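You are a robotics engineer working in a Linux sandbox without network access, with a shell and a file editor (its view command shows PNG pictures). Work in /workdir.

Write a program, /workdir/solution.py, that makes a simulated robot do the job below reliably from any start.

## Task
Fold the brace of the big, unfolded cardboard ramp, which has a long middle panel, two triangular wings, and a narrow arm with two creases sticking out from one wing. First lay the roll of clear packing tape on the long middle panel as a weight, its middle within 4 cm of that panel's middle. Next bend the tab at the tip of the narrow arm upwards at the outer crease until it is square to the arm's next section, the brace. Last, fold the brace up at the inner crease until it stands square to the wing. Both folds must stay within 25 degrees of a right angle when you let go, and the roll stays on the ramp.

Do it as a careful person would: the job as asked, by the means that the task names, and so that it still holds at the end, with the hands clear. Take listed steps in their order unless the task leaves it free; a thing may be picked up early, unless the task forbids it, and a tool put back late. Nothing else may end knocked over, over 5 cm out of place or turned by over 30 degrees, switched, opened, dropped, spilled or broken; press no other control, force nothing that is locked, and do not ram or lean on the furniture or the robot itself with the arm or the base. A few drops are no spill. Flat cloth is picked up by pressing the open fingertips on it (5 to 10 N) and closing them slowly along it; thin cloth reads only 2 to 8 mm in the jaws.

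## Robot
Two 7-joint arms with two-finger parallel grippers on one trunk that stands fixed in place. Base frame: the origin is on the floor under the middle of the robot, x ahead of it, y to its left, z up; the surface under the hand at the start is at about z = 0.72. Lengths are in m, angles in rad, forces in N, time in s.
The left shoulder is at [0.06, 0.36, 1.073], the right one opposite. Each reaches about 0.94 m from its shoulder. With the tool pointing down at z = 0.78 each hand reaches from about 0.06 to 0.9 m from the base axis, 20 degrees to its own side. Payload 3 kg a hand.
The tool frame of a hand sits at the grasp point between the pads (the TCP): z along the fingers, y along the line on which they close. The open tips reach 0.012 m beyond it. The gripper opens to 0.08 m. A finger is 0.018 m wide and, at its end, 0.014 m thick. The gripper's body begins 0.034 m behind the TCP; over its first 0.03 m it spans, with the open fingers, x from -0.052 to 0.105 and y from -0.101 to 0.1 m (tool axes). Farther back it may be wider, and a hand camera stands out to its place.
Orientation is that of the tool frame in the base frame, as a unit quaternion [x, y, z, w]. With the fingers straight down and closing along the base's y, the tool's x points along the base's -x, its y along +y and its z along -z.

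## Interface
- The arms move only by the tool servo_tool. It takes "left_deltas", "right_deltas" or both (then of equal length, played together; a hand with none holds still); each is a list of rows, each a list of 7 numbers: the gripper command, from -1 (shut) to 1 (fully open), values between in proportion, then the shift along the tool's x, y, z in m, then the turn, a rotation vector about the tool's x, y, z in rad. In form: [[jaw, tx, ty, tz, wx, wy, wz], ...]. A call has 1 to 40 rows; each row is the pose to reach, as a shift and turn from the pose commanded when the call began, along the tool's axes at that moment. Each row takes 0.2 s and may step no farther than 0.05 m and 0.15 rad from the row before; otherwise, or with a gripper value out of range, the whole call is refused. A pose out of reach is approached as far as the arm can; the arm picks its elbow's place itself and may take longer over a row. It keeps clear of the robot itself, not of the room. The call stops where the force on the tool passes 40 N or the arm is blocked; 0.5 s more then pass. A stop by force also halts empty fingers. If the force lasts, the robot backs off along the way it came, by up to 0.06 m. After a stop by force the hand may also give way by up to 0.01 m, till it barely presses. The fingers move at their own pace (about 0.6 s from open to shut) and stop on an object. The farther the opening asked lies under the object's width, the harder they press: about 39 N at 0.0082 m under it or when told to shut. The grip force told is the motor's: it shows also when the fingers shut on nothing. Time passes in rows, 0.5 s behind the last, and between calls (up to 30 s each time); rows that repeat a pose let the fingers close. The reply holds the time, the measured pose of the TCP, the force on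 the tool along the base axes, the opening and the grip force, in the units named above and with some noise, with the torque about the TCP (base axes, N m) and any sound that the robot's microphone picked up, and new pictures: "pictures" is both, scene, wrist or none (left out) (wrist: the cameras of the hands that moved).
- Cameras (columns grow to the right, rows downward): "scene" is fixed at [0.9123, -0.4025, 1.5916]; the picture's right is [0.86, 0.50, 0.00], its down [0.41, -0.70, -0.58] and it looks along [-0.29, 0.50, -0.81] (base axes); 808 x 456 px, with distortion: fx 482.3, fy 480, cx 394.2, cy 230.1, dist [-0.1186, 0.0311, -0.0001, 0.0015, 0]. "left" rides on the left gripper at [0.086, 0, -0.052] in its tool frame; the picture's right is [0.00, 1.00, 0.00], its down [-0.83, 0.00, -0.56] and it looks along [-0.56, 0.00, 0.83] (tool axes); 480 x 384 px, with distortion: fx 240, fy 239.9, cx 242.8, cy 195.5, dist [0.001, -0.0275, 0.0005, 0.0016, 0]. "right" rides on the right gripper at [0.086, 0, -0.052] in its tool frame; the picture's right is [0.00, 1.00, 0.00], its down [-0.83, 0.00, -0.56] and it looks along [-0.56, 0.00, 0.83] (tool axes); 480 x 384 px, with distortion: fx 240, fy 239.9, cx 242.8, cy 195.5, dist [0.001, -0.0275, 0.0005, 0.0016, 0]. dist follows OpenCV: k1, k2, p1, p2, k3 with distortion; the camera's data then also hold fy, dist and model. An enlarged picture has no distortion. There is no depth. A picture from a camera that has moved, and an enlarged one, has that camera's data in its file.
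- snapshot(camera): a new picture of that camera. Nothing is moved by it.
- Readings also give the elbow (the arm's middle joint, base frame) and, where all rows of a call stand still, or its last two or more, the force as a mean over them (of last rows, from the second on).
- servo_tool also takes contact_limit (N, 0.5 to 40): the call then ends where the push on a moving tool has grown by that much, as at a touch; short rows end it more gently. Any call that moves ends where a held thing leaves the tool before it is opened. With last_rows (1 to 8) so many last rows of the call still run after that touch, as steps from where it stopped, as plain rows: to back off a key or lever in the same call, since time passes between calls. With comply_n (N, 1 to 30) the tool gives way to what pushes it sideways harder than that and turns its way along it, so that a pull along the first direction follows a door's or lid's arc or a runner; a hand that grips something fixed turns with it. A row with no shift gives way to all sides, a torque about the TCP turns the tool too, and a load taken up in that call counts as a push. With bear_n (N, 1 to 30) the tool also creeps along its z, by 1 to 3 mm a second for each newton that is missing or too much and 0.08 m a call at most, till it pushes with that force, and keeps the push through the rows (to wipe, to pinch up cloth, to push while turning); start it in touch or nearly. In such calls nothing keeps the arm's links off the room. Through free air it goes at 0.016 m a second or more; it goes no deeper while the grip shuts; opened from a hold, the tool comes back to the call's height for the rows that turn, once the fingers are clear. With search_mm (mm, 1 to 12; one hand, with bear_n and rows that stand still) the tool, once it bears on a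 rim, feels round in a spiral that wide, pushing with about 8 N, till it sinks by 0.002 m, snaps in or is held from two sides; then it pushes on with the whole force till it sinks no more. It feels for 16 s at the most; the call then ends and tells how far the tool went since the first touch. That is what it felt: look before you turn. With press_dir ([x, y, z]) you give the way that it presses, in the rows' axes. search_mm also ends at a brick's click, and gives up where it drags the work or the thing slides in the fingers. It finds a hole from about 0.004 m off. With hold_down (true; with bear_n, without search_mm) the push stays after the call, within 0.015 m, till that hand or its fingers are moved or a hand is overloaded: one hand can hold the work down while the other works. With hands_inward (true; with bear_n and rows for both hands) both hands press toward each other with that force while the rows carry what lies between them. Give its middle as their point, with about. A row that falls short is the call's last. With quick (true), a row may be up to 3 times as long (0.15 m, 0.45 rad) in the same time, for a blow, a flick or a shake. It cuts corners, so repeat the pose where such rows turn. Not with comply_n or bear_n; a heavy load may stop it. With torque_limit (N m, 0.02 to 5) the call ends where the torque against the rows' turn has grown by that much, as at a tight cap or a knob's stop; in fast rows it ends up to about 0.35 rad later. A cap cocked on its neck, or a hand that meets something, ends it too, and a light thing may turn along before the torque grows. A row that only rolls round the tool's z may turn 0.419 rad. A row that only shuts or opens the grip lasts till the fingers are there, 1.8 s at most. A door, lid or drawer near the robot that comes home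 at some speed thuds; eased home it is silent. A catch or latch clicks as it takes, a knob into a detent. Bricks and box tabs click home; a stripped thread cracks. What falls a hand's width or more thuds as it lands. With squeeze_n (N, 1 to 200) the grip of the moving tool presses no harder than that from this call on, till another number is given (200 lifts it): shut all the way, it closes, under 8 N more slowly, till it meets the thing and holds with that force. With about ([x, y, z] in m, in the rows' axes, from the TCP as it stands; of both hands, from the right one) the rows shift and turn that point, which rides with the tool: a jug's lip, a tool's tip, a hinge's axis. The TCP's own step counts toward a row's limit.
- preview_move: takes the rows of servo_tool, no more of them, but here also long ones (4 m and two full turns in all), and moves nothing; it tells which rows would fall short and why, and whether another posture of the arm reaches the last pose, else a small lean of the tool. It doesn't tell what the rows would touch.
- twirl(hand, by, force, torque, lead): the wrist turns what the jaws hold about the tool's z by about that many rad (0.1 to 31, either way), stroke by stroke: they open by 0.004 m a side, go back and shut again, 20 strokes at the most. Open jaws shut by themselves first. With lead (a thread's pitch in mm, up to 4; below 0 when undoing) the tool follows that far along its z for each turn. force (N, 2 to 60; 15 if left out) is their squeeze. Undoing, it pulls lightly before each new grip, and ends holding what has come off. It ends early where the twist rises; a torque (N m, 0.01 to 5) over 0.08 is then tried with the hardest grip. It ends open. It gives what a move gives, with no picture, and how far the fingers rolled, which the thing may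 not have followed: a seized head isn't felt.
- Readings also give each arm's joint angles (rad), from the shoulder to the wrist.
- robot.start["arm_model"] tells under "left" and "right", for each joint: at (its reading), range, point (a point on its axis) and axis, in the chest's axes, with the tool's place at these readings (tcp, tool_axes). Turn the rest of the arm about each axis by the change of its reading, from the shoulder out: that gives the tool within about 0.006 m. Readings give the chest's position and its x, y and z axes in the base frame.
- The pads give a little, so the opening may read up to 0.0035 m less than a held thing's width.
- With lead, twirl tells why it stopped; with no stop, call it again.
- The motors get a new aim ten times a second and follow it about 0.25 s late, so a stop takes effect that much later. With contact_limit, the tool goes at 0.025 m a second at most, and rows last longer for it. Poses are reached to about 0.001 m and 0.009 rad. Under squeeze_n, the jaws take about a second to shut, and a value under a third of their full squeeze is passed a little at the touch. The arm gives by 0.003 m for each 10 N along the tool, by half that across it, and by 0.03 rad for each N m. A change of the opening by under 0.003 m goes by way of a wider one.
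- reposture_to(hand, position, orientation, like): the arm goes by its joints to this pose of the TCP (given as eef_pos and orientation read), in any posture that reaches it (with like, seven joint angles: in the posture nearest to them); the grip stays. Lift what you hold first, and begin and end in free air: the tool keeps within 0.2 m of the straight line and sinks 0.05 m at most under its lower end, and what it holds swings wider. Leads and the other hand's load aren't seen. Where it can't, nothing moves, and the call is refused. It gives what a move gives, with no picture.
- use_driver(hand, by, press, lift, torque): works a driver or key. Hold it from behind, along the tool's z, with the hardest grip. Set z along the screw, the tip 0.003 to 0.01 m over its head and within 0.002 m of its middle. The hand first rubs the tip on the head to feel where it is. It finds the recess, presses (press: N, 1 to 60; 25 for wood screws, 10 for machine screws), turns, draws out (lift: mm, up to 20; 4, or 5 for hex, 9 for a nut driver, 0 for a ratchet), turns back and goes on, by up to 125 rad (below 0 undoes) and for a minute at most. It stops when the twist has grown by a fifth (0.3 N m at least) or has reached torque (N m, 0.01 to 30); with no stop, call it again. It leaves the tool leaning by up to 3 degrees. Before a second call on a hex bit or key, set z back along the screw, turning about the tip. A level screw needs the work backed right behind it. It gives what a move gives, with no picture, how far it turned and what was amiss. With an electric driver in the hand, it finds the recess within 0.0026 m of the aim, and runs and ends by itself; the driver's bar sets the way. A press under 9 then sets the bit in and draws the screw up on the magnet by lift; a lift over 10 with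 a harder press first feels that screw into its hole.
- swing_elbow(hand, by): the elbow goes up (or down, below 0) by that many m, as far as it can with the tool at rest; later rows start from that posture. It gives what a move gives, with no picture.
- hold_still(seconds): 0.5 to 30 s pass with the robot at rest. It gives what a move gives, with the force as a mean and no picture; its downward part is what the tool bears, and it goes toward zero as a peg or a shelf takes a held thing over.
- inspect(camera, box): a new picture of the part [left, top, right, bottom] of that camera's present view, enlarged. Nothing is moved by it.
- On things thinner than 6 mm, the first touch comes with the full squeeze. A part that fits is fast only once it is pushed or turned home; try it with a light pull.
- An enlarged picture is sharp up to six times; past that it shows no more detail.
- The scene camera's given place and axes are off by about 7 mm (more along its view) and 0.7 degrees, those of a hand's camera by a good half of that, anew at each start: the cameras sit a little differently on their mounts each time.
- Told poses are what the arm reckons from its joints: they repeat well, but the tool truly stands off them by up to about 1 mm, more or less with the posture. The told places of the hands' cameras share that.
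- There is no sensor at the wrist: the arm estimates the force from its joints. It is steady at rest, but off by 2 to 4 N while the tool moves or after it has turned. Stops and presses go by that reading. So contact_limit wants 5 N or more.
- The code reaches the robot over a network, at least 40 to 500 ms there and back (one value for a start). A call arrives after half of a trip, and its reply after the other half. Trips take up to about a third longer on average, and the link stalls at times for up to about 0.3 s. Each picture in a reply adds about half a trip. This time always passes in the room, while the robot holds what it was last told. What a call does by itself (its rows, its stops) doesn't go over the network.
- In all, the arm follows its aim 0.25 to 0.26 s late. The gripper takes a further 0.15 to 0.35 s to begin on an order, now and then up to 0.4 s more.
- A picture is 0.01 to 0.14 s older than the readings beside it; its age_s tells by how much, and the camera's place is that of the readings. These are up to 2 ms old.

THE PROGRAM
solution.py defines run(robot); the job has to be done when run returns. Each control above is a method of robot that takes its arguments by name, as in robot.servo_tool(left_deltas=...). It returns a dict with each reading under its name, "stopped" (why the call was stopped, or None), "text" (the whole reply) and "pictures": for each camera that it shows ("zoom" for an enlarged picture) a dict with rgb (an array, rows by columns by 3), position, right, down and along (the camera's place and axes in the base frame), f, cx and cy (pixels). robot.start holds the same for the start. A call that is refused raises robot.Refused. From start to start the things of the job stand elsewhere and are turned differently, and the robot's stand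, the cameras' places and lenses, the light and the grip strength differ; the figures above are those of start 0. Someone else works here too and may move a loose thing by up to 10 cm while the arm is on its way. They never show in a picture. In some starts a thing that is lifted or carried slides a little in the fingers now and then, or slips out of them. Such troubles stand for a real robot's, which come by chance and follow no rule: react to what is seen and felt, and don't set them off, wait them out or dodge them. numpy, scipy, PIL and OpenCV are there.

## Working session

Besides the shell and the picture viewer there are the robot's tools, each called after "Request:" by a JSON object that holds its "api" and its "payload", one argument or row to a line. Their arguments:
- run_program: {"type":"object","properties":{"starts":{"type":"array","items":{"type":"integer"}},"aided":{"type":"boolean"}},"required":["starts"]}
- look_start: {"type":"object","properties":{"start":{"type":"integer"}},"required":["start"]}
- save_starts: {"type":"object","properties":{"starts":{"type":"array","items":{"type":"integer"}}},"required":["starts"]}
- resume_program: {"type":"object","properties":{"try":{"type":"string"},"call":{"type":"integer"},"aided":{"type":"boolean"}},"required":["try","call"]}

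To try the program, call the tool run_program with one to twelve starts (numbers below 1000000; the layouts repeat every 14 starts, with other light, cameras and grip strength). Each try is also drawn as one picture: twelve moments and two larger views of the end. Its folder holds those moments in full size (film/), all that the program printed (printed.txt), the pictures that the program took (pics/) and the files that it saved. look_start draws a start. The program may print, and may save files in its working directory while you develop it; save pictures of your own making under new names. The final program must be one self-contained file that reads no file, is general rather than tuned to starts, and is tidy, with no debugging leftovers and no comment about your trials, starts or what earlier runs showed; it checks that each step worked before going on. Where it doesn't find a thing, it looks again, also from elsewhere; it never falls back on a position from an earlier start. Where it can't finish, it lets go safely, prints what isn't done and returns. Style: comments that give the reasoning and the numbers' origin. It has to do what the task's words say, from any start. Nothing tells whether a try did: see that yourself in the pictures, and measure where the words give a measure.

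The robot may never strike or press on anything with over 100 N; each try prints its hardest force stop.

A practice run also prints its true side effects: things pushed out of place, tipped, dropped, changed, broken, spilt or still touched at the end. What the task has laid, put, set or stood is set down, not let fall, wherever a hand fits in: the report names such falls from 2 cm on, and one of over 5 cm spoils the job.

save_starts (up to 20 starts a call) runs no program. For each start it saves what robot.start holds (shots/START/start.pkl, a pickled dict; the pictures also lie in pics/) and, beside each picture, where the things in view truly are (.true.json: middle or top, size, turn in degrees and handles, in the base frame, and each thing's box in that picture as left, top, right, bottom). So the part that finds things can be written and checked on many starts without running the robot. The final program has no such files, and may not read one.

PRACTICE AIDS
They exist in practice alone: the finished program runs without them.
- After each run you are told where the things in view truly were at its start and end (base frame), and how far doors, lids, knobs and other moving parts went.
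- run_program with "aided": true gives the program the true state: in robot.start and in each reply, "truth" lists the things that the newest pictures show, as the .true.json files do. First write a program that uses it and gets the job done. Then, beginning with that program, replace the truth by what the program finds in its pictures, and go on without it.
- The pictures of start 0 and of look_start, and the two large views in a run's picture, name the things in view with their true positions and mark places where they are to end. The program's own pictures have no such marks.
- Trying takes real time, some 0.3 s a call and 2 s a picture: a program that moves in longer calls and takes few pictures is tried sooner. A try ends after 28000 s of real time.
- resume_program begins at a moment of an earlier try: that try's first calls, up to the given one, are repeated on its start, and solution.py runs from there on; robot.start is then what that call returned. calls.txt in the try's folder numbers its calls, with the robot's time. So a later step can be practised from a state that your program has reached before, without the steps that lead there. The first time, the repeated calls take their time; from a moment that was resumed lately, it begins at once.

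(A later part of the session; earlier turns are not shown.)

Request:
{"api": "run_program", "payload": {
  "starts": [0,1,7,9,10,12],
  "aided": true
}}

```text
start 0: the program crashed; ended at 0 s after 0 calls; force stops 0; side effects: none; picture: runs/008_start0/film.png
truly, at the start (base frame, m): packing tape roll middle [0.817, -0.09, 0.744], turned -96.0 degrees; cardboard ramp middle [0.755, 0.212, 0.736], turned -83.0 degrees; brace tab middle [0.633, -0.108, 0.8], turned to 24.0 degrees (shut 0.0, open 90.0); ramp brace middle [0.622, -0.022, 0.75], turned to 16.8 degrees (shut 0.0, open 90.0); tape machine cover middle [0.513, -0.405, 0.799], turned to -0.0 degrees (shut 0.0, open 105.0); pencil middle [0.58, -0.265, 0.724], turned 7.0 degrees; golf ball middle [0.749, -0.342, 0.745], turned -90.0 degrees; tape machine lever middle [0.568, -0.495, 0.833], turned to -0.0 degrees (shut 0.0, open 65.0); cardboard strip middle [0.725, -0.285, 0.722], turned 3.0 degrees; tape machine middle [0.558, -0.405, 0.76], turned -90.0 degrees; part-used tape roll middle [0.511, -0.405, 0.764], turned -60.0 degrees; golf ball middle [0.762, -0.388, 0.745], turned -90.0 degrees; tub lid middle [0.755, -0.365, 0.729], turned -90.0 degrees; cutting board middle [0.63, 0.151, 0.726], turned -88.0 degrees; steel ruler middle [0.606, 0.358, 0.721], turned -180.0 degrees; plain ramp side middle [0.704, 0.289, 0.733], turned to -0.0 degrees (shut 0.0, open 90.0)
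truly, at the end (base frame, m): packing tape roll middle [0.817, -0.09, 0.744], turned -96.0 degrees; cardboard ramp middle [0.755, 0.212, 0.736], turned -83.0 degrees; brace tab middle [0.633, -0.108, 0.8], turned to 24.0 degrees (shut 0.0, open 90.0); ramp brace middle [0.622, -0.022, 0.75], turned to 16.8 degrees (shut 0.0, open 90.0); tape machine cover middle [0.513, -0.405, 0.799], turned to -0.0 degrees (shut 0.0, open 105.0); pencil middle [0.58, -0.265, 0.724], turned 7.0 degrees; golf ball middle [0.749, -0.342, 0.745], turned -90.0 degrees; tape machine lever middle [0.568, -0.495, 0.833], turned to -0.0 degrees (shut 0.0, open 65.0); cardboard strip middle [0.725, -0.285, 0.722], turned 3.0 degrees; tape machine middle [0.558, -0.405, 0.76], turned -90.0 degrees; part-used tape roll middle [0.511, -0.405, 0.764], turned -60.0 degrees; golf ball middle [0.762, -0.388, 0.745], turned -90.0 degrees; tub lid middle [0.755, -0.365, 0.729], turned -90.0 degrees; cutting board middle [0.63, 0.151, 0.726], turned -88.0 degrees; steel ruler middle [0.606, 0.358, 0.721], turned -180.0 degrees; plain ramp side middle [0.704, 0.289, 0.733], turned to -0.0 degrees (shut 0.0, open 90.0)
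truly, parts that move: brace tab turns from 0 (shut) to 90 (open) degrees: 24 at the start, 24 to 24 on the way, 24 at the end; ramp brace turns from 0 (shut) to 90 (open) degrees: 16.8 at the start, 16.8 to 16.8 on the way, 16.8 at the end; tape machine cover turns from 0 (shut) to 105 (open) degrees: -0 at the start, -0 to -0 on the way, -0 at the end; tape machine lever turns from 0 (shut) to 65 (open) degrees: -0 at the start, -0 to -0 on the way, -0 at the end; plain ramp side turns from 0 (shut) to 90 (open) degrees: -0 at the start, -0 to -0 on the way, -0 at the end
Traceback (most recent call last):
  File "solution.py", line 770, in run
    spy=Spy(robot)
  File "solution.py", line 745, in __init__
    s.robot=robot;s.start=robot.start;s.Refused=robot.Refused;s.T={};s.now={};s.log=[];s.n=0;s.note('start',{},robot.start)
                                                                                             ~~~~~~^^^^^^^^^^^^^^^^^^^^^^^^
  File "solution.py", line 756, in note
    T=s.T;print(f"      #{s.n} pic{len(s.log)-1} TRUTH",T['cardboard ramp']['centre'],T['cardboard ramp']['yaw']+90,'br',T['ramp brace']['now'],'tab',T['brace tab']['now'],'wing',T['braced ramp side']['now'],'roll',T['packing tape roll']['centre'],T['packing tape roll']['tilt'],'tail',T.get('loose tape end',{}).get('now'))
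                                                                                                                                                                                   ~^^^^^^^^^^^^^^^^^^^^
KeyError: 'braced ramp side'

start 1: the program ran to its end; ended at 116 s after 47 calls; force stops 0; side effects: none; picture: runs/008_start1/film.png
truly, at the start (base frame, m): packing tape roll middle [0.68, -0.05, 0.744], turned -98.0 degrees; cardboard ramp middle [0.655, 0.262, 0.736], turned -83.0 degrees; brace tab middle [0.533, -0.058, 0.8], turned to 24.0 degrees (shut 0.0, open 90.0); ramp brace middle [0.522, 0.028, 0.75], turned to 16.8 degrees (shut 0.0, open 90.0); braced ramp side middle [0.586, 0.161, 0.734], turned to 0.0 degrees (shut 0.0, open 90.0); cutting board middle [0.53, 0.201, 0.726], turned -88.0 degrees; golf ball middle [0.649, -0.292, 0.745], turned -90.0 degrees; cardboard strip middle [0.625, -0.235, 0.722], turned 3.0 degrees; plain ramp side middle [0.604, 0.339, 0.733], turned to -0.0 degrees (shut 0.0, open 90.0); golf ball middle [0.662, -0.338, 0.745], turned -90.0 degrees; tub lid middle [0.655, -0.315, 0.729], turned -90.0 degrees; pencil middle [0.48, -0.215, 0.724], turned 7.0 degrees; loose tape end middle [0.729, 0.002, 0.744], turned to 0.0 degrees (shut -12.0, open 100.0); tape machine cover middle [0.413, -0.355, 0.799], turned to -0.0 degrees (shut 0.0, open 105.0); steel ruler middle [0.506, 0.408, 0.721], turned -180.0 degrees; tape machine middle [0.458, -0.355, 0.76], turned -90.0 degrees
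truly, at the end (base frame, m): packing tape roll middle [0.641, -0.096, 0.744], turned -98.0 degrees; cardboard ramp middle [0.655, 0.262, 0.736], turned -83.0 degrees; brace tab middle [0.533, -0.058, 0.8], turned to 24.0 degrees (shut 0.0, open 90.0); ramp brace middle [0.522, 0.028, 0.75], turned to 16.8 degrees (shut 0.0, open 90.0); tape machine lever middle [0.468, -0.445, 0.833], turned to -0.0 degrees (shut 0.0, open 65.0); glue gun switch middle [0.462, -0.578, 0.83], slid to 0.0 (shut 0.0, open 0.007); tape machine cover middle [0.413, -0.355, 0.799], turned to -0.0 degrees (shut 0.0, open 105.0); glue stick in the gun middle [0.433, -0.627, 0.825], slid to 0.0 (shut 0.0, open 0.055); hot glue gun middle [0.478, -0.55, 0.774], turned 60.0 degrees; tape machine middle [0.458, -0.355, 0.76], turned -90.0 degrees; glue gun trigger middle [0.472, -0.56, 0.763], turned to -0.0 degrees (shut 0.0, open 20.0); steel ruler middle [0.506, 0.408, 0.721], turned -180.0 degrees; plain ramp side middle [0.604, 0.339, 0.733], turned to -0.0 degrees (shut 0.0, open 90.0); golf ball middle [0.662, -0.338, 0.745], turned -90.0 degrees; marker pen middle [0.665, -0.431, 0.729], turned -55.0 degrees; cardboard patch middle [0.65, -0.512, 0.722], turned -5.0 degrees
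truly, parts that move: brace tab turns from 0 (shut) to 90 (open) degrees: 24 at the start, 24 to 24 on the way, 24 at the end; ramp brace turns from 0 (shut) to 90 (open) degrees: 16.8 at the start, 16.8 to 16.8 on the way, 16.8 at the end; braced ramp side turns from 0 (shut) to 90 (open) degrees: 0 at the start, 0 to 0 on the way, 0 at the end; plain ramp side turns from 0 (shut) to 90 (open) degrees: -0 at the start, -0 to -0 on the way, -0 at the end; loose tape end turns from -12 (shut) to 100 (open) degrees: 0 at the start, -0.1 to 0 on the way, -0.1 at the end; tape machine cover turns from 0 (shut) to 105 (open) degrees: -0 at the start, -0 to -0 on the way, -0 at the end; tape machine lever turns from 0 (shut) to 65 (open) degrees: -0 at the start, -0 to -0 on the way, -0 at the end; glue stick in the gun slides from 0 (shut) to 55 (open) mm: 0 at the start, 0 to 0 on the way, 0 at the end
Roll 31.3 cm from the panel's middle, tab at 23, brace at 17 degrees.
Roll 31.2 cm from the panel's middle, tab at 23, brace at 18 degrees.
The roll is not where it was; looking again.
Roll 35.9 cm from the panel's middle, tab at 23, brace at 18 degrees.
Not done: the roll on the middle panel, the tab's fold, the brace's fold; no hand can take the roll where it lies.

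start 7: the program ran to its end; ended at 640 s after 310 calls; force stops 0; side effects: none; picture: runs/008_start7/film.png
truly, at the start (base frame, m): packing tape roll middle [0.766, -0.173, 0.744], turned -55.0 degrees; cardboard ramp middle [0.705, 0.162, 0.736], turned -83.0 degrees; brace tab middle [0.583, -0.158, 0.8], turned to 24.0 degrees (shut 0.0, open 90.0); ramp brace middle [0.572, -0.072, 0.75], turned to 16.8 degrees (shut 0.0, open 90.0); tape machine cover middle [0.463, -0.455, 0.799], turned to -0.0 degrees (shut 0.0, open 105.0); cutting board middle [0.58, 0.101, 0.726], turned -88.0 degrees; plain ramp side middle [0.654, 0.239, 0.733], turned to -0.0 degrees (shut 0.0, open 90.0); pencil middle [0.53, -0.315, 0.724], turned 7.0 degrees; braced ramp side middle [0.636, 0.061, 0.734], turned to 0.0 degrees (shut 0.0, open 90.0); steel ruler middle [0.556, 0.308, 0.721], turned -180.0 degrees; tape machine lever middle [0.518, -0.545, 0.833], turned to -0.0 degrees (shut 0.0, open 65.0); tape machine middle [0.508, -0.455, 0.76], turned -90.0 degrees; cardboard strip middle [0.675, -0.335, 0.722], turned 3.0 degrees; golf ball middle [0.699, -0.392, 0.745], turned -90.0 degrees; golf ball middle [0.712, -0.438, 0.745], turned -90.0 degrees; tub lid middle [0.705, -0.415, 0.729], turned -90.0 degrees
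truly, at the end (base frame, m): packing tape roll middle [0.784, -0.193, 0.744], turned -72.0 degrees; cardboard ramp middle [0.705, 0.162, 0.736], turned -83.0 degrees; brace tab middle [0.583, -0.158, 0.8], turned to 24.0 degrees (shut 0.0, open 90.0); ramp brace middle [0.572, -0.072, 0.75], turned to 16.8 degrees (shut 0.0, open 90.0); tape machine cover middle [0.463, -0.455, 0.799], turned to -0.0 degrees (shut 0.0, open 105.0); tape machine lever middle [0.518, -0.545, 0.833], turned to -0.0 degrees (shut 0.0, open 65.0); tape machine middle [0.508, -0.455, 0.76], turned -90.0 degrees; glue gun switch middle [0.511, -0.678, 0.83], slid to 0.0 (shut 0.0, open 0.007); pencil middle [0.53, -0.315, 0.724], turned 7.0 degrees; hot glue gun middle [0.528, -0.65, 0.774], turned 60.0 degrees; glue gun trigger middle [0.522, -0.66, 0.763], turned to -0.0 degrees (shut 0.0, open 20.0); glue stick in the gun middle [0.483, -0.727, 0.825], slid to 0.0 (shut 0.0, open 0.055); steel ruler middle [0.556, 0.308, 0.721], turned -180.0 degrees; golf ball middle [0.699, -0.392, 0.745], turned -90.0 degrees; golf ball middle [0.712, -0.438, 0.745], turned -90.0 degrees; cardboard strip middle [0.675, -0.335, 0.722], turned 3.0 degrees
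truly, parts that move: brace tab turns from 0 (shut) to 90 (open) degrees: 24 at the start, 24 to 24 on the way, 24 at the end; ramp brace turns from 0 (shut) to 90 (open) degrees: 16.8 at the start, 16.8 to 16.8 on the way, 16.8 at the end; tape machine cover turns from 0 (shut) to 105 (open) degrees: -0 at the start, -0 to -0 on the way, -0 at the end; plain ramp side turns from 0 (shut) to 90 (open) degrees: -0 at the start, -0 to -0 on the way, -0 at the end; braced ramp side turns from 0 (shut) to 90 (open) degrees: 0 at the start, 0 to 0 on the way, 0 at the end; tape machine lever turns from 0 (shut) to 65 (open) degrees: -0 at the start, -0 to -0 on the way, -0 at the end; glue gun switch slides from 0 (shut) to 7 (open) mm: 0 at the start, 0 to 0 on the way, 0 at the end; glue gun trigger turns from 0 (shut) to 20 (open) degrees: -0 at the start, -0 to -0 on the way, -0 at the end
Roll 34.0 cm from the panel's middle, tab at 24, brace at 17 degrees.
Roll 34.1 cm from the panel's middle, tab at 24, brace at 17 degrees.
Roll 34.2 cm from the panel's middle, tab at 24, brace at 17 degrees.
Roll 34.3 cm from the panel's middle, tab at 24, brace at 17 degrees.
Roll 34.4 cm from the panel's middle, tab at 24, brace at 17 degrees.
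Roll 34.5 cm from the panel's middle, tab at 24, brace at 17 degrees.
Roll 34.7 cm from the panel's middle, tab at 24, brace at 17 degrees.
Roll 34.9 cm from the panel's middle, tab at 24, brace at 17 degrees.
Roll 35.0 cm from the panel's middle, tab at 24, brace at 17 degrees.
Roll 35.1 cm from the panel's middle, tab at 23, brace at 17 degrees.
Roll 35.5 cm from the panel's middle, tab at 24, brace at 17 degrees.
Roll 35.6 cm from the panel's middle, tab at 24, brace at 17 degrees.
Roll 35.7 cm from the panel's middle, tab at 24, brace at 17 degrees.
Roll 35.8 cm from the panel's middle, tab at 24, brace at 17 degrees.
Roll 36.0 cm from the panel's middle, tab at 24, brace at 17 degrees.
Roll 36.1 cm from the panel's middle, tab at 24, brace at 17 degrees.
Not done: the roll on the middle panel, the tab's fold, the brace's fold; too many tries.

start 9: the program ran to its end; ended at 267 s after 126 calls; force stops 0; side effects: none; picture: runs/008_start9/film.png
truly, at the start (base frame, m): packing tape roll middle [0.719, -0.185, 0.744], turned 78.0 degrees; cardboard ramp middle [0.655, 0.212, 0.736], turned -83.0 degrees; brace tab middle [0.533, -0.108, 0.8], turned to 24.0 degrees (shut 0.0, open 90.0); ramp brace middle [0.522, -0.022, 0.75], turned to 16.8 degrees (shut 0.0, open 90.0); loose tape end middle [0.666, -0.233, 0.744], turned to 0.0 degrees (shut -12.0, open 100.0); golf ball middle [0.649, -0.342, 0.745], turned -90.0 degrees; cardboard strip middle [0.625, -0.285, 0.722], turned 3.0 degrees; pencil middle [0.48, -0.265, 0.724], turned 7.0 degrees; tape machine cover middle [0.413, -0.405, 0.799], turned to -0.0 degrees (shut 0.0, open 105.0); golf ball middle [0.662, -0.388, 0.745], turned -90.0 degrees; tape machine lever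 middle [0.468, -0.495, 0.833], turned to -0.0 degrees (shut 0.0, open 65.0); braced ramp side middle [0.586, 0.111, 0.734], turned to 0.0 degrees (shut 0.0, open 90.0); tub lid middle [0.655, -0.365, 0.729], turned -90.0 degrees; tape machine middle [0.458, -0.405, 0.76], turned -90.0 degrees; part-used tape roll middle [0.411, -0.405, 0.764], turned -60.0 degrees; cutting board middle [0.53, 0.151, 0.726], turned -88.0 degrees
truly, at the end (base frame, m): packing tape roll middle [0.655, 0.215, 0.762], turned 101.0 degrees; cardboard ramp middle [0.652, 0.215, 0.736], turned -83.0 degrees; brace tab middle [0.51, 0.071, 0.84], turned to 89.1 degrees (shut 0.0, open 90.0); ramp brace middle [0.516, 0.02, 0.786], turned to 84.9 degrees (shut 0.0, open 90.0); tape machine lever middle [0.468, -0.495, 0.833], turned to -0.0 degrees (shut 0.0, open 65.0); tape machine cover middle [0.413, -0.405, 0.799], turned to -0.0 degrees (shut 0.0, open 105.0); part-used tape roll middle [0.411, -0.405, 0.764], turned -60.0 degrees; glue gun switch middle [0.461, -0.628, 0.83], slid to 0.0 (shut 0.0, open 0.007); tape machine middle [0.458, -0.405, 0.76], turned -90.0 degrees; hot glue gun middle [0.478, -0.6, 0.774], turned 60.0 degrees; glue stick in the gun middle [0.433, -0.677, 0.825], slid to 0.0 (shut 0.0, open 0.055); glue gun trigger middle [0.472, -0.61, 0.763], turned to -0.0 degrees (shut 0.0, open 20.0); steel ruler middle [0.506, 0.358, 0.721], turned -180.0 degrees; pencil middle [0.48, -0.265, 0.724], turned 7.0 degrees; golf ball middle [0.662, -0.388, 0.745], turned -90.0 degrees; golf ball middle [0.649, -0.342, 0.745], turned -90.0 degrees
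truly, parts that move: brace tab turns from 0 (shut) to 90 (open) degrees: 24 at the start, 22.7 to 91.4 on the way, 89.1 at the end; ramp brace turns from 0 (shut) to 90 (open) degrees: 16.8 at the start, 16.4 to 84.9 on the way, 84.9 at the end; loose tape end turns from -12 (shut) to 100 (open) degrees: 0 at the start, -12 to 0 on the way, -12 at the end; tape machine cover turns from 0 (shut) to 105 (open) degrees: -0 at the start, -0 to -0 on the way, -0 at the end; tape machine lever turns from 0 (shut) to 65 (open) degrees: -0 at the start, -0 to -0 on the way, -0 at the end; braced ramp side turns from 0 (shut) to 90 (open) degrees: 0 at the start, 0 to 0 on the way, 0 at the end; glue gun switch slides from 0 (shut) to 7 (open) mm: 0 at the start, 0 to 0 on the way, 0 at the end; glue stick in the gun slides from 0 (shut) to 55 (open) mm: 0 at the start, 0 to 0 on the way, 0 at the end
Roll 40.2 cm from the panel's middle, tab at 23, brace at 17 degrees.
Roll 40.2 cm from the panel's middle, tab at 23, brace at 17 degrees.
Roll 40.1 cm from the panel's middle, tab at 23, brace at 17 degrees.
Roll 40.1 cm from the panel's middle, tab at 23, brace at 17 degrees.
Roll 0.7 cm from the panel's middle, tab at 23, brace at 17 degrees.
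Roll 0.8 cm from the panel's middle, tab at 90, brace at 18 degrees.
Roll 0.3 cm from the panel's middle, tab at 87, brace at 85 degrees.
Done.

start 10: the program ran to its end; ended at 654 s after 286 calls; force stops 0; side effects: none; picture: runs/008_start10/film.png
truly, at the start (base frame, m): packing tape roll middle [0.75, -0.154, 0.744], turned 103.0 degrees; cardboard ramp middle [0.655, 0.162, 0.736], turned -83.0 degrees; brace tab middle [0.533, -0.158, 0.8], turned to 24.0 degrees (shut 0.0, open 90.0); ramp brace middle [0.522, -0.072, 0.75], turned to 16.8 degrees (shut 0.0, open 90.0); plain ramp side middle [0.604, 0.239, 0.733], turned to -0.0 degrees (shut 0.0, open 90.0); tape machine cover middle [0.413, -0.455, 0.799], turned to -0.0 degrees (shut 0.0, open 105.0); pencil middle [0.48, -0.315, 0.724], turned 7.0 degrees; tape machine lever middle [0.468, -0.545, 0.833], turned to -0.0 degrees (shut 0.0, open 65.0); tape machine middle [0.458, -0.455, 0.76], turned -90.0 degrees; golf ball middle [0.649, -0.392, 0.745], turned -90.0 degrees; cardboard strip middle [0.625, -0.335, 0.722], turned 3.0 degrees; braced ramp side middle [0.586, 0.061, 0.734], turned to 0.0 degrees (shut 0.0, open 90.0); cutting board middle [0.53, 0.101, 0.726], turned -88.0 degrees; steel ruler middle [0.506, 0.308, 0.721], turned -180.0 degrees; golf ball middle [0.662, -0.438, 0.745], turned -90.0 degrees; tub lid middle [0.655, -0.415, 0.729], turned -90.0 degrees
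truly, at the end (base frame, m): packing tape roll middle [0.747, -0.132, 0.744], turned 104.0 degrees; cardboard ramp middle [0.655, 0.162, 0.736], turned -83.0 degrees; brace tab middle [0.533, -0.158, 0.8], turned to 24.0 degrees (shut 0.0, open 90.0); ramp brace middle [0.522, -0.072, 0.75], turned to 16.8 degrees (shut 0.0, open 90.0); tape machine lever middle [0.468, -0.545, 0.833], turned to -0.0 degrees (shut 0.0, open 65.0); tape machine cover middle [0.413, -0.455, 0.799], turned to -0.0 degrees (shut 0.0, open 105.0); tape machine middle [0.458, -0.455, 0.76], turned -90.0 degrees; glue gun switch middle [0.461, -0.678, 0.83], slid to 0.0 (shut 0.0, open 0.007); pencil middle [0.48, -0.315, 0.724], turned 7.0 degrees; hot glue gun middle [0.478, -0.65, 0.774], turned 60.0 degrees; steel ruler middle [0.506, 0.308, 0.721], turned -180.0 degrees; glue gun trigger middle [0.472, -0.66, 0.763], turned to -0.0 degrees (shut 0.0, open 20.0); glue stick in the gun middle [0.433, -0.727, 0.825], slid to 0.0 (shut 0.0, open 0.055); golf ball middle [0.649, -0.392, 0.745], turned -90.0 degrees; golf ball middle [0.662, -0.438, 0.745], turned -90.0 degrees; tub lid middle [0.655, -0.415, 0.729], turned -90.0 degrees
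truly, parts that move: brace tab turns from 0 (shut) to 90 (open) degrees: 24 at the start, 24 to 24 on the way, 24 at the end; ramp brace turns from 0 (shut) to 90 (open) degrees: 16.8 at the start, 16.8 to 16.8 on the way, 16.8 at the end; plain ramp side turns from 0 (shut) to 90 (open) degrees: -0 at the start, -0 to -0 on the way, -0 at the end; tape machine cover turns from 0 (shut) to 105 (open) degrees: -0 at the start, -0 to -0 on the way, -0 at the end; tape machine lever turns from 0 (shut) to 65 (open) degrees: -0 at the start, -0 to -0 on the way, -0 at the end; braced ramp side turns from 0 (shut) to 90 (open) degrees: 0 at the start, 0 to 0 on the way, 0 at the end; glue gun trigger turns from 0 (shut) to 20 (open) degrees: -0 at the start, -0 to -0 on the way, -0 at the end; glue stick in the gun slides from 0 (shut) to 55 (open) mm: 0 at the start, 0 to 0 on the way, 0 at the end
Roll 33.1 cm from the panel's middle, tab at 22, brace at 18 degrees.
The fingers did not get round the roll's wall; trying another place on it.
Roll 33.2 cm from the panel's middle, tab at 22, brace at 18 degrees.
Roll 32.9 cm from the panel's middle, tab at 22, brace at 18 degrees.
The fingers did not get round the roll's wall; trying another place on it.
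Roll 33.0 cm from the panel's middle, tab at 22, brace at 18 degrees.
Roll 32.7 cm from the panel's middle, tab at 22, brace at 18 degrees.
The fingers did not get round the roll's wall; trying another place on it.
Roll 32.7 cm from the panel's middle, tab at 22, brace at 18 degrees.
Roll 32.5 cm from the panel's middle, tab at 22, brace at 18 degrees.
The fingers did not get round the roll's wall; trying another place on it.
Roll 32.5 cm from the panel's middle, tab at 22, brace at 18 degrees.
Roll 32.2 cm from the panel's middle, tab at 22, brace at 18 degrees.
The fingers did not get round the roll's wall; trying another place on it.
Roll 32.2 cm from the panel's middle, tab at 22, brace at 18 degrees.
Roll 32.0 cm from the panel's middle, tab at 22, brace at 18 degrees.
The fingers did not get round the roll's wall; trying another place on it.
Roll 31.9 cm from the panel's middle, tab at 22, brace at 18 degrees.
Roll 31.5 cm from the panel's middle, tab at 23, brace at 18 degrees.
The fingers did not get round the roll's wall; trying another place on it.
Roll 31.5 cm from the panel's middle, tab at 22, brace at 18 degrees.
Roll 31.2 cm from the panel's middle, tab at 22, brace at 18 degrees.
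The fingers did not get round the roll's wall; trying another place on it.
Roll 31.2 cm from the panel's middle, tab at 22, brace at 18 degrees.
Not done: the roll on the middle panel, the tab's fold, the brace's fold; too many tries.

start 12: the program ran to its end; ended at 274 s after 131 calls; force stops 0; side effects: none; picture: runs/008_start12/film.png
truly, at the start (base frame, m): packing tape roll middle [0.845, -0.174, 0.744], turned 76.0 degrees; cardboard ramp middle [0.755, 0.212, 0.736], turned -83.0 degrees; brace tab middle [0.633, -0.108, 0.8], turned to 24.0 degrees (shut 0.0, open 90.0); ramp brace middle [0.622, -0.022, 0.75], turned to 16.8 degrees (shut 0.0, open 90.0); tape machine cover middle [0.513, -0.405, 0.799], turned to -0.0 degrees (shut 0.0, open 105.0); pencil middle [0.58, -0.265, 0.724], turned 7.0 degrees; tape machine middle [0.558, -0.405, 0.76], turned -90.0 degrees; tape machine lever middle [0.568, -0.495, 0.833], turned to -0.0 degrees (shut 0.0, open 65.0); cardboard strip middle [0.725, -0.285, 0.722], turned 3.0 degrees; golf ball middle [0.749, -0.342, 0.745], turned -90.0 degrees; loose tape end middle [0.791, -0.22, 0.744], turned to 0.0 degrees (shut -12.0, open 100.0); golf ball middle [0.762, -0.388, 0.745], turned -90.0 degrees; tub lid middle [0.755, -0.365, 0.729], turned -90.0 degrees; cutting board middle [0.63, 0.152, 0.726], turned -87.0 degrees; braced ramp side middle [0.686, 0.112, 0.734], turned to 0.0 degrees (shut 0.0, open 90.0); steel ruler middle [0.606, 0.358, 0.721], turned -179.0 degrees
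truly, at the end (base frame, m): packing tape roll middle [0.879, -0.014, 0.751], turned 78.0 degrees; cardboard ramp middle [0.755, 0.212, 0.736], turned -83.0 degrees; brace tab middle [0.633, -0.108, 0.8], turned to 24.0 degrees (shut 0.0, open 90.0); ramp brace middle [0.622, -0.022, 0.75], turned to 16.8 degrees (shut 0.0, open 90.0); tape machine lever middle [0.568, -0.495, 0.833], turned to -0.0 degrees (shut 0.0, open 65.0); tape machine cover middle [0.513, -0.405, 0.799], turned to -0.0 degrees (shut 0.0, open 105.0); glue gun switch middle [0.562, -0.628, 0.83], slid to 0.0 (shut 0.0, open 0.007); tape machine middle [0.558, -0.405, 0.76], turned -90.0 degrees; glue stick in the gun middle [0.533, -0.677, 0.825], slid to 0.0 (shut 0.0, open 0.055); hot glue gun middle [0.578, -0.6, 0.774], turned 60.0 degrees; glue gun trigger middle [0.572, -0.61, 0.763], turned to -0.0 degrees (shut 0.0, open 20.0); steel ruler middle [0.606, 0.358, 0.721], turned -179.0 degrees; pencil middle [0.58, -0.265, 0.724], turned 7.0 degrees; plain ramp side middle [0.704, 0.289, 0.733], turned to -0.0 degrees (shut 0.0, open 90.0); golf ball middle [0.749, -0.342, 0.745], turned -90.0 degrees; golf ball middle [0.762, -0.388, 0.745], turned -90.0 degrees
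truly, parts that move: brace tab turns from 0 (shut) to 90 (open) degrees: 24 at the start, 24 to 24 on the way, 24 at the end; ramp brace turns from 0 (shut) to 90 (open) degrees: 16.8 at the start, 16.8 to 16.8 on the way, 16.8 at the end; tape machine cover turns from 0 (shut) to 105 (open) degrees: -0 at the start, -0 to -0 on the way, -0 at the end; tape machine lever turns from 0 (shut) to 65 (open) degrees: -0 at the start, -0 to -0 on the way, -0 at the end; loose tape end turns from -12 (shut) to 100 (open) degrees: 0 at the start, -12.1 to 0.2 on the way, -10.2 at the end; braced ramp side turns from 0 (shut) to 90 (open) degrees: 0 at the start, 0 to 0 on the way, -0 at the end; glue stick in the gun slides from 0 (shut) to 55 (open) mm: 0 at the start, 0 to 0 on the way, 0 at the end; glue gun trigger turns from 0 (shut) to 20 (open) degrees: -0 at the start, -0 to -0 on the way, -0 at the end
Roll 39.8 cm from the panel's middle, tab at 23, brace at 17 degrees.
The fingers did not get round the roll's wall; trying another place on it.
Roll 39.9 cm from the panel's middle, tab at 23, brace at 17 degrees.
Roll 39.5 cm from the panel's middle, tab at 24, brace at 17 degrees.
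The fingers did not get round the roll's wall; trying another place on it.
Roll 39.6 cm from the panel's middle, tab at 24, brace at 17 degrees.
Roll 39.7 cm from the panel's middle, tab at 24, brace at 17 degrees.
The roll is not where it was; looking again.
Roll 37.4 cm from the panel's middle, tab at 24, brace at 17 degrees.
The fingers did not get round the roll's wall; trying another place on it.
Roll 37.5 cm from the panel's middle, tab at 24, brace at 17 degrees.
Roll 26.3 cm from the panel's middle, tab at 24, brace at 17 degrees.
Not done: the roll on the middle panel, the tab's fold, the brace's fold; no hand can take the roll where it lies.
```

```bash
cd /workdir; cat > dev/tr.sh <<'E'
# tr.sh run [from] [to]: the trace without the survey chatter
grep -v -e 'repos' -e 'survey' runs/$1/trace.txt | awk '/TRUTH/{k=$0; sub(/^ *#[0-9]+ pic[0-9]+/,"",k); if(k==last && !/keep/){next}; last=k} {print}' | sed 's/^ *//' | cut -c1-${W:-175} | sed -n "${2:-1},${3:-999}p"
E
for s in 7 9; do echo == $s; sh dev/tr.sh 008_start$s 1 22; done; echo == 1;  sh dev/tr.sh 008_start1
```

```text
== 7
#0 pic0 TRUTH [0.705, 0.162, 0.736] 7.0 br 16.8 tab 24.0 wing 0.0 roll [0.766, -0.173, 0.744] 0 tail None
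#5 pic2 TRUTH [0.705, 0.162, 0.736] 7.0 br 16.8 tab 24.0 wing 0.0 roll [0.766, -0.173, 0.744] 0 tail 0.0
roll [ 0.764 -0.176  0.768] [ 0.7673 -0.1728  0.7655] (68, 72, array([0.0134, 0.0433]))
Roll 34.0 cm from the panel's middle, tab at 24, brace at 17 degrees.
grip right 145 10 1 (0.0, 0.0) (0.039230451131275025, 0.020903454058330717)
#15 servo right t35 [0.7534, -0.216, 0.8137] [ 0.2  0.8 -0.   1.7 -0.2  0.6 -2.4] w 0.048 F [-0.2, 0.9, -1.6] 
hover [ 0.7674 -0.1744  0.7698] (55, 55, array([0.0022, 0.0036]))
#17 servo right t36 [0.7511, -0.2166, 0.7927] [ 0.2  0.8 -0.   1.7 -0.2  0.5 -2.4] w 0.048 F [-0.9, 3.7, -1.1] 
#18 servo right t38 [0.7512, -0.2173, 0.7478] [ 0.2  0.9 -0.   1.6 -0.2  0.5 -2.4] w 0.048 F [0.3, -1.9, -0.3] 
#19 servo right t40 [0.7513, -0.2175, 0.7481] [ 0.2  0.9 -0.   1.6 -0.2  0.5 -2.4] w 0.0144 F [-0.4, -3.3, -1.1] 
#20 servo right t42 [0.7516, -0.2169, 0.7857] [ 0.2  0.8 -0.   1.7 -0.1  0.5 -2.4] w 0.0144 F [-0.1, 0.2, -3.6] 
#21 pic8 TRUTH [0.705, 0.162, 0.736] 7.0 br 16.8 tab 24.0 wing 0.0 roll [0.766, -0.175, 0.781] 1 tail -0.1
held [ 0.7674 -0.1744  0.808 ] None (10, 10, array([0.0023, 0.0021]))
#22 servo right t46 [0.7526, -0.2169, 0.7478] [ 0.2  0.9 -0.   1.6 -0.2  0.5 -2.4] w 0.0144 F [0.8, -0.3, 1.7] stopped in row 19 (right hand): the force on the tool changed by
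#23 servo right t48 [0.7517, -0.2169, 0.7479] [ 0.2  0.9 -0.   1.6 -0.2  0.5 -2.4] w 0.0484 F [-0.8, -1.1, 0.9] 
#24 servo right t51 [0.7522, -0.2158, 1.0301] [ 0.2  0.5  0.1  1.4 -0.   1.2 -2.6] w 0.0484 F [1.3, -2.0, 0.0] 
#26 servo right t57 [0.499, -0.0699, 1.0299] [ 0.6 -0.   0.   2.2 -0.   1.  -0. ] w 0.08 F [0.8, -2.9, 4.2] 
#27 pic9 TRUTH [0.705, 0.162, 0.736] 7.0 br 16.8 tab 24.0 wing 0.0 roll [0.767, -0.174, 0.744] 0 tail -0.1
roll [ 0.764 -0.176  0.768] [ 0.7674 -0.1742  0.7675] (68, 72, array([0.0076, 0.0501]))
Roll 34.1 cm from the panel's middle, tab at 24, brace at 17 degrees.
grip right 145 10 1 (0.0, 0.0) (0.03902459665292574, 0.020861791612008185)
#34 servo right t74 [0.7512, -0.2164, 0.8162] [ 0.2  0.8 -0.   1.7 -0.1  0.6 -2.5] w 0.048 F [0.1, -2.3, 0.1] 
== 9
#0 pic0 TRUTH [0.655, 0.212, 0.736] 7.0 br 16.8 tab 24.0 wing 0.0 roll [0.719, -0.185, 0.744] 0 tail 0.0
roll [ 0.718 -0.184  0.768] [ 0.7229 -0.183   0.7656] (70, 72, array([ 0.0403, -0.0356]))
Roll 40.2 cm from the panel's middle, tab at 23, brace at 17 degrees.
grip right 145 10 1 (0.0, 0.0) (0.04733252971211043, 0.02412991667742126)
#15 servo right t35 [0.7072, -0.2263, 0.8147] [ 0.3  0.7 -0.1  1.9 -0.1  0.5 -2.5] w 0.048 F [-2.4, 5.5, 5.5] 
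hover [ 0.7186 -0.1841  0.7684] (55, 55, array([-0.0042, -0.0052]))
#17 servo right t36 [0.7028, -0.2268, 0.7911] [ 0.3  0.7 -0.1  1.9 -0.1  0.4 -2.4] w 0.048 F [-2.6, 4.6, 6.1] 
#18 servo right t39 [0.7029, -0.2265, 0.7466] [ 0.3  0.8 -0.1  1.8 -0.2  0.4 -2.4] w 0.048 F [-1.7, -1.5, 2.8] 
#19 servo right t41 [0.7029, -0.2266, 0.7466] [ 0.3  0.8 -0.1  1.8 -0.2  0.4 -2.4] w 0.0165 F [-1.9, 0.2, 0.4] 
#20 servo right t42 [0.703, -0.226, 0.7861] [ 0.3  0.7 -0.1  1.9 -0.1  0.4 -2.5] w 0.0165 F [-0.8, -1.0, -1.1] 
#21 pic8 TRUTH [0.655, 0.212, 0.736] 7.0 br 16.8 tab 24.0 wing 0.0 roll [0.72, -0.184, 0.784] 0 tail -12.0
held [ 0.7186 -0.1841  0.808 ] None (11, 11, array([0.0022, 0.0037]))
#22 servo right t46 [0.7035, -0.2266, 0.7464] [ 0.3  0.8 -0.1  1.8 -0.1  0.4 -2.4] w 0.0165 F [-0.6, 0.1, 1.5] stopped in row 19 (right hand): the force on the tool changed by
#23 servo right t49 [0.7035, -0.2266, 0.7464] [ 0.3  0.8 -0.1  1.8 -0.1  0.4 -2.4] w 0.0485 F [-0.2, 1.1, 0.3] 
#24 servo right t51 [0.7016, -0.2264, 1.0301] [ 0.2  0.4  0.   1.7 -0.   1.1 -2.6] w 0.0485 F [0.5, -0.8, -0.1] 
#26 servo right t57 [0.4566, -0.0273, 1.0298] [ 0.6 -0.   0.1  2.2  0.   0.9 -0. ] w 0.08 F [3.3, -1.9, -3.6] 
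#27 pic9 TRUTH [0.655, 0.212, 0.736] 7.0 br 16.8 tab 24.0 wing 0.0 roll [0.721, -0.185, 0.744] 0 tail -12.0
roll [ 0.722 -0.184  0.768] [ 0.7244 -0.1829  0.7649] (72, 72, array([ 0.0507, -0.0314]))
Roll 40.2 cm from the panel's middle, tab at 23, brace at 17 degrees.
grip right 145 10 1 (0.0, 0.0) (0.04764720547742703, 0.024161279204735986)
#34 servo right t75 [0.7099, -0.225, 0.8126] [ 0.3  0.7 -0.1  1.9 -0.1  0.5 -2.4] w 0.048 F [-1.5, -0.4, 1.3] 
hover [ 0.7211 -0.1826  0.7692] (53, 53, array([-0.0034, -0.0066]))
== 1
#0 pic0 TRUTH [0.655, 0.262, 0.736] 7.0 br 16.8 tab 24.0 wing 0.0 roll [0.68, -0.05, 0.744] 0 tail 0.0
roll [ 0.68  -0.048  0.768] [ 0.6829 -0.0485  0.7632] (68, 72, array([ 0.0556, -0.0198]))
Roll 31.3 cm from the panel's middle, tab at 23, brace at 17 degrees.
grip left 145 0 -1 (0.0, 0.0) (0.0477071481371286, 0.07449998353481779)
#16 servo left t45 [0.6826, -0.0031, 0.8089] [ 0.5  0.9  0.   1.4 -0.1  0.8 -2.6] w 0.0481 F [-1.5, 1.7, 0.6] 
hover [ 0.6814 -0.05    0.77  ] (54, 55, array([ 0.0027, -0.0036]))
#18 servo left t47 [0.68, -0.0047, 0.7906] [ 0.5  0.9  0.1  1.4 -0.1  0.8 -2.5] w 0.0481 F [-1.1, 1.2, -0.9] 
#19 servo left t50 [0.6799, -0.0049, 0.746] [ 0.5  1.   0.1  1.4 -0.1  0.7 -2.6] w 0.0481 F [-0.4, 0.1, 0.7] 
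#20 servo left t52 [0.6799, -0.0049, 0.7461] [ 0.5  1.   0.1  1.4 -0.1  0.7 -2.6] w 0.0142 F [1.2, 0.6, -0.4] 
#21 servo left t54 [0.6801, -0.005, 0.7844] [ 0.5  0.9  0.   1.4 -0.   0.8 -2.6] w 0.0 F [0.6, 1.4, -0.8] 
#22 pic8 TRUTH [0.655, 0.262, 0.736] 7.0 br 16.8 tab 24.0 wing 0.0 roll [0.682, -0.049, 0.744] 0 tail -0.1
held [ 0.6814 -0.05    0.808 ] None (2, 7, array([-0.0576, -0.0123]))
#23 servo left t55 [0.6802, -0.0047, 0.7843] [ 0.5  0.9  0.   1.4 -0.   0.8 -2.6] w 0.0 F [0.6, -1.9, 0.6] stopped in row 1 (left hand): the held thing left the tool; the comm
#24 servo left t58 [0.6801, -0.0048, 0.7843] [ 0.5  0.9  0.   1.4 -0.   0.8 -2.6] w 0.0482 F [0.5, -2.1, 0.7] 
#25 servo left t61 [0.6792, -0.0045, 1.03] [ 0.5  0.6  0.1  1.3 -0.   1.2 -2.6] w 0.0482 F [0.6, -0.9, 0.6] 
#27 servo left t67 [0.4479, 0.1166, 1.0296] [ 0.4 -0.2  0.1  2.4  0.   0.9 -0. ] w 0.0799 F [0.9, -2.7, 0.9] 
roll [ 0.686 -0.046  0.768] [ 0.6834 -0.0483  0.7709] (69, 72, array([0.0433, 0.036 ]))
Roll 31.2 cm from the panel's middle, tab at 23, brace at 18 degrees.
grip left 130 0 -1 (0.0, 0.0) (0.04060921459568736, 0.08463065712597129)
#35 servo left t88 [0.6699, -0.0061, 0.8164] [ 0.5  0.8  0.1  1.5 -0.   0.8 -2.3] w 0.0481 F [-0.1, -1.5, 1.1] 
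#36 pic13 TRUTH [0.655, 0.262, 0.736] 7.0 br 16.8 tab 24.0 wing 0.0 roll [0.641, -0.096, 0.744] 0 tail -0.1
hover [ 0.6401 -0.0972  0.7693] (22, 27, array([0.0627, 0.0545]))
The roll is not where it was; looking again.
#37 servo left t90 [0.6697, -0.006, 0.8163] [ 0.5  0.8  0.1  1.5 -0.   0.8 -2.3] w 0.0481 F [-0.5, -1.8, 0.5] 
#38 servo left t93 [0.67, -0.0059, 1.0299] [ 0.5  0.6  0.1  1.4 -0.   1.2 -2.3] w 0.0481 F [1.1, -1.0, -0.1] 
#40 servo left t99 [0.4501, 0.116, 1.03] [ 0.4 -0.2  0.1  2.4  0.   0.9 -0. ] w 0.0799 F [-0.9, -3.4, 0.3] 
roll [ 0.646 -0.092  0.768] [ 0.6432 -0.0964  0.7693] (69, 72, array([0.0202, 0.0433]))
Roll 35.9 cm from the panel's middle, tab at 23, brace at 18 degrees.
Not done: the roll on the middle panel, the tab's fold, the brace's fold; no hand can take the roll where it lies.
```

```bash
cd /workdir; echo == 10; sh dev/tr.sh 008_start10 1 28; echo == 12;  sh dev/tr.sh 008_start12 | tail -32
```

```text
== 10
#0 pic0 TRUTH [0.655, 0.162, 0.736] 7.0 br 16.8 tab 24.0 wing 0.0 roll [0.75, -0.154, 0.744] 0 tail None
#5 pic2 TRUTH [0.655, 0.162, 0.736] 7.0 br 16.8 tab 24.0 wing 0.0 roll [0.75, -0.154, 0.744] 0 tail 0.0
roll [ 0.746 -0.154  0.768] [ 0.7544 -0.1537  0.7607] (72, 72, array([0.0414, 0.0023]))
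Roll 33.1 cm from the panel's middle, tab at 22, brace at 18 degrees.
grip right -20 0 -1 (0.0, 0.0) (0.06165397588686396, 0.020705495648194905)
#15 servo right t37 [0.7528, -0.1985, 0.8073] [ 0.2  0.8 -0.   1.5  0.   0.8  0.3] w 0.048 F [1.2, 0.2, 0.7] 
hover [ 0.7493 -0.1566  0.7637] (59, 59, array([ 0.0055, -0.016 ]))
#17 servo right t38 [0.746, -0.2021, 0.7839] [ 0.2  0.9 -0.   1.5  0.   0.8  0.3] w 0.048 F [1.0, -0.2, 0.0] 
#18 servo right t41 [0.7472, -0.2024, 0.7393] [ 0.2  1.  -0.   1.5  0.   0.7  0.3] w 0.048 F [-0.6, -1.0, 0.6] 
#19 servo right t43 [0.7471, -0.2025, 0.7393] [ 0.2  1.  -0.   1.5  0.   0.7  0.3] w 0.0204 F [0.7, 0.2, 2.3] 
The fingers did not get round the roll's wall; trying another place on it.
#20 servo right t45 [0.7471, -0.2025, 0.7393] [ 0.2  1.  -0.   1.5  0.   0.7  0.3] w 0.0483 F [0.4, -0.2, 2.2] 
#21 servo right t48 [0.7463, -0.2024, 1.0303] [ 0.2  0.5 -0.   1.4  0.   1.2  0.3] w 0.0483 F [0.3, -0.7, -0.1] 
#23 servo right t52 [0.4514, -0.0724, 1.0301] [ 0.5 -0.1  0.2  2.3  0.   0.9 -0. ] w 0.08 F [-3.0, -0.5, 1.8] 
#24 pic8 TRUTH [0.655, 0.162, 0.736] 7.0 br 16.8 tab 24.0 wing 0.0 roll [0.75, -0.155, 0.744] 0 tail -12.0
roll [ 0.748 -0.154  0.768] [ 0.7541 -0.1543  0.7619] (72, 72, array([0.0462, 0.0005]))
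Roll 33.2 cm from the panel's middle, tab at 22, brace at 18 degrees.
grip right 175 10 -1 (0.0, 0.0) (0.10346368518372029, 0.032783873855293466)
#31 servo right t73 [0.7458, -0.1104, 0.8107] [ 0.3  0.8  0.   1.6 -0.1  0.6 -2.9] w 0.048 F [-6.1, -1.8, 2.1] 
hover [ 0.7495 -0.153   0.7653] (54, 54, array([0.0019, 0.0017]))
#33 servo right t74 [0.74, -0.1079, 0.7883] [ 0.3  0.9  0.   1.6 -0.1  0.5 -2.9] w 0.048 F [-6.4, -3.0, 3.7] 
#34 servo right t77 [0.7407, -0.1089, 0.7427] [ 0.3  1.   0.   1.5 -0.1  0.5 -2.9] w 0.048 F [0.4, 0.7, 1.1] 
#35 servo right t79 [0.7404, -0.1091, 0.7427] [ 0.3  1.   0.   1.5 -0.1  0.5 -2.9] w 0.0154 F [-0.4, 2.2, 1.9] 
#36 servo right t81 [0.7399, -0.1091, 0.7859] [ 0.3  0.9  0.   1.6 -0.1  0.5 -2.9] w 0.0154 F [0.6, 1.0, -2.2] 
#37 pic13 TRUTH [0.655, 0.162, 0.736] 7.0 br 16.8 tab 24.0 wing 0.0 roll [0.749, -0.153, 0.788] 1 tail -12.0
held [ 0.7495 -0.153   0.808 ] None (10, 10, array([-0.0144, -0.004 ]))
#38 servo right t86 [0.7401, -0.108, 0.7431] [ 0.3  1.   0.   1.5 -0.1  0.5 -2.9] w 0.0154 F [-1.0, 1.0, 2.3] 
#39 servo right t88 [0.7399, -0.1083, 0.7417] [ 0.3  1.   0.   1.5 -0.1  0.5 -2.9] w 0.0484 F [-0.7, 0.5, 0.4] 
== 12
Roll 37.4 cm from the panel's middle, tab at 24, brace at 17 degrees.
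grip right 130 25 1 (-0.05, -0.085) (0.04617568573915103, 0.00753541743241215)
#96 servo right t202 [0.872, -0.169, 0.817] [ 0.4  1.2 -0.1  0.9 -0.3  0.8 -2. ] w 0.0479 F [-1.7, 1.3, 0.2] 
hover [ 0.8935 -0.1327  0.7661] (53, 53, array([-0.0196, -0.0046]))
#98 servo right t204 [0.8677, -0.1697, 0.8012] [ 0.4  1.2 -0.1  1.  -0.3  0.7 -2. ] w 0.0479 F [-1.0, -0.4, 0.2] 
#99 servo right t206 [0.8681, -0.1702, 0.7542] [ 0.3  1.3 -0.1  0.8 -0.3  0.7 -2. ] w 0.0479 F [0.6, 1.6, -0.9] 
#100 servo right t208 [0.8676, -0.1703, 0.7545] [ 0.4  1.3 -0.1  0.9 -0.3  0.7 -2. ] w 0.0217 F [0.2, 1.9, -0.9] 
The fingers did not get round the roll's wall; trying another place on it.
#101 servo right t210 [0.8676, -0.1703, 0.7545] [ 0.4  1.3 -0.1  0.9 -0.3  0.7 -2. ] w 0.0477 F [0.6, 1.9, -1.1] 
#102 servo right t214 [0.8013, -0.1852, 1.0291] [ 0.2  0.8  0.   1.  -0.   1.4 -2.3] w 0.0477 F [-0.8, 1.4, 0.9] 
#104 servo right t220 [0.5509, -0.0198, 1.0296] [ 0.6  0.2 -0.   1.9  0.   1.  -0. ] w 0.0796 F [-2.1, 3.3, -0.1] 
#105 pic35 TRUTH [0.755, 0.212, 0.736] 7.0 br 16.8 tab 24.0 wing 0.0 roll [0.896, -0.132, 0.744] 0 tail -12.0
roll [ 0.886 -0.14   0.768] [ 0.9036 -0.1301  0.7589] (72, 72, array([ 0.0461, -0.0549]))
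Roll 37.5 cm from the panel's middle, tab at 24, brace at 17 degrees.
grip right 145 25 1 (-0.05, -0.085) (0.030908786761096887, 0.005272341306171824)
#112 servo right t238 [0.8877, -0.1719, 0.8173] [ 0.3  1.2 -0.1  0.9 -0.3  0.7 -2.3] w 0.0477 F [-0.3, 1.9, 1.8] 
hover [ 0.8975 -0.1301  0.7663] (52, 52, array([-0.02  , -0.0177]))
#114 servo right t239 [0.8831, -0.1733, 0.8015] [ 0.3  1.2 -0.1  1.  -0.3  0.6 -2.3] w 0.0477 F [-0.8, 1.3, 1.2] 
#115 servo right t241 [0.8816, -0.1729, 0.7553] [ 0.3  1.3 -0.1  0.8 -0.3  0.6 -2.3] w 0.0477 F [-0.1, 0.1, -1.0] 
#116 servo right t243 [0.8816, -0.1731, 0.7552] [ 0.3  1.3 -0.1  0.8 -0.3  0.6 -2.3] w 0.0156 F [0.1, -0.3, -0.6] 
#117 servo right t245 [0.8818, -0.1729, 0.7972] [ 0.3  1.2 -0.1  0.9 -0.2  0.6 -2.3] w 0.0156 F [1.2, -0.4, -2.6] 
#118 pic40 TRUTH [0.755, 0.212, 0.736] 7.0 br 16.8 tab 24.0 wing 0.0 roll [0.898, -0.13, 0.787] 0 tail -12.0
held [ 0.8975 -0.1301  0.808 ] [ 0.9    -0.1293  0.8083] (25, 25, array([-0.0049,  0.0207]))
#119 servo right t247 [0.8717, -0.0624, 0.7979] [ 0.4  1.4 -0.1  0.6 -0.2  0.8 -2.4] w 0.0156 F [-0.4, 0.6, -1.4] 
#120 servo right t249 [0.8696, -0.0626, 0.784] [ 0.4  1.6 -0.2  0.4 -0.1  0.9 -2.4] w 0.0156 F [-0.1, -0.5, -3.1] 
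#121 servo right t251 [0.8697, -0.0628, 0.7835] [ 0.4  1.5 -0.2  0.4 -0.1  0.9 -2.4] w 0.0475 F [0.1, -0.5, -1.2] 
#122 servo right t254 [0.7734, -0.0973, 1.0304] [ 0.4  0.8 -0.1  1.   0.1  1.3 -2.6] w 0.0475 F [2.0, -0.4, -1.5] 
#124 servo right t260 [0.5511, -0.0195, 1.0299] [ 0.7  0.2 -0.1  1.9  0.   1.  -0. ] w 0.0794 F [0.3, 0.4, -0.2] 
#125 pic41 TRUTH [0.755, 0.212, 0.736] 7.0 br 16.8 tab 24.0 wing -0.0 roll [0.879, -0.014, 0.751] 8 tail -10.2
roll [ 0.868 -0.028  0.768] [ 0.8854 -0.0146  0.7702] (61, 72, array([0.1511, 0.0975]))
Roll 26.3 cm from the panel's middle, tab at 24, brace at 17 degrees.
Not done: the roll on the middle panel, the tab's fold, the brace's fold; no hand can take the roll where it lies.
```

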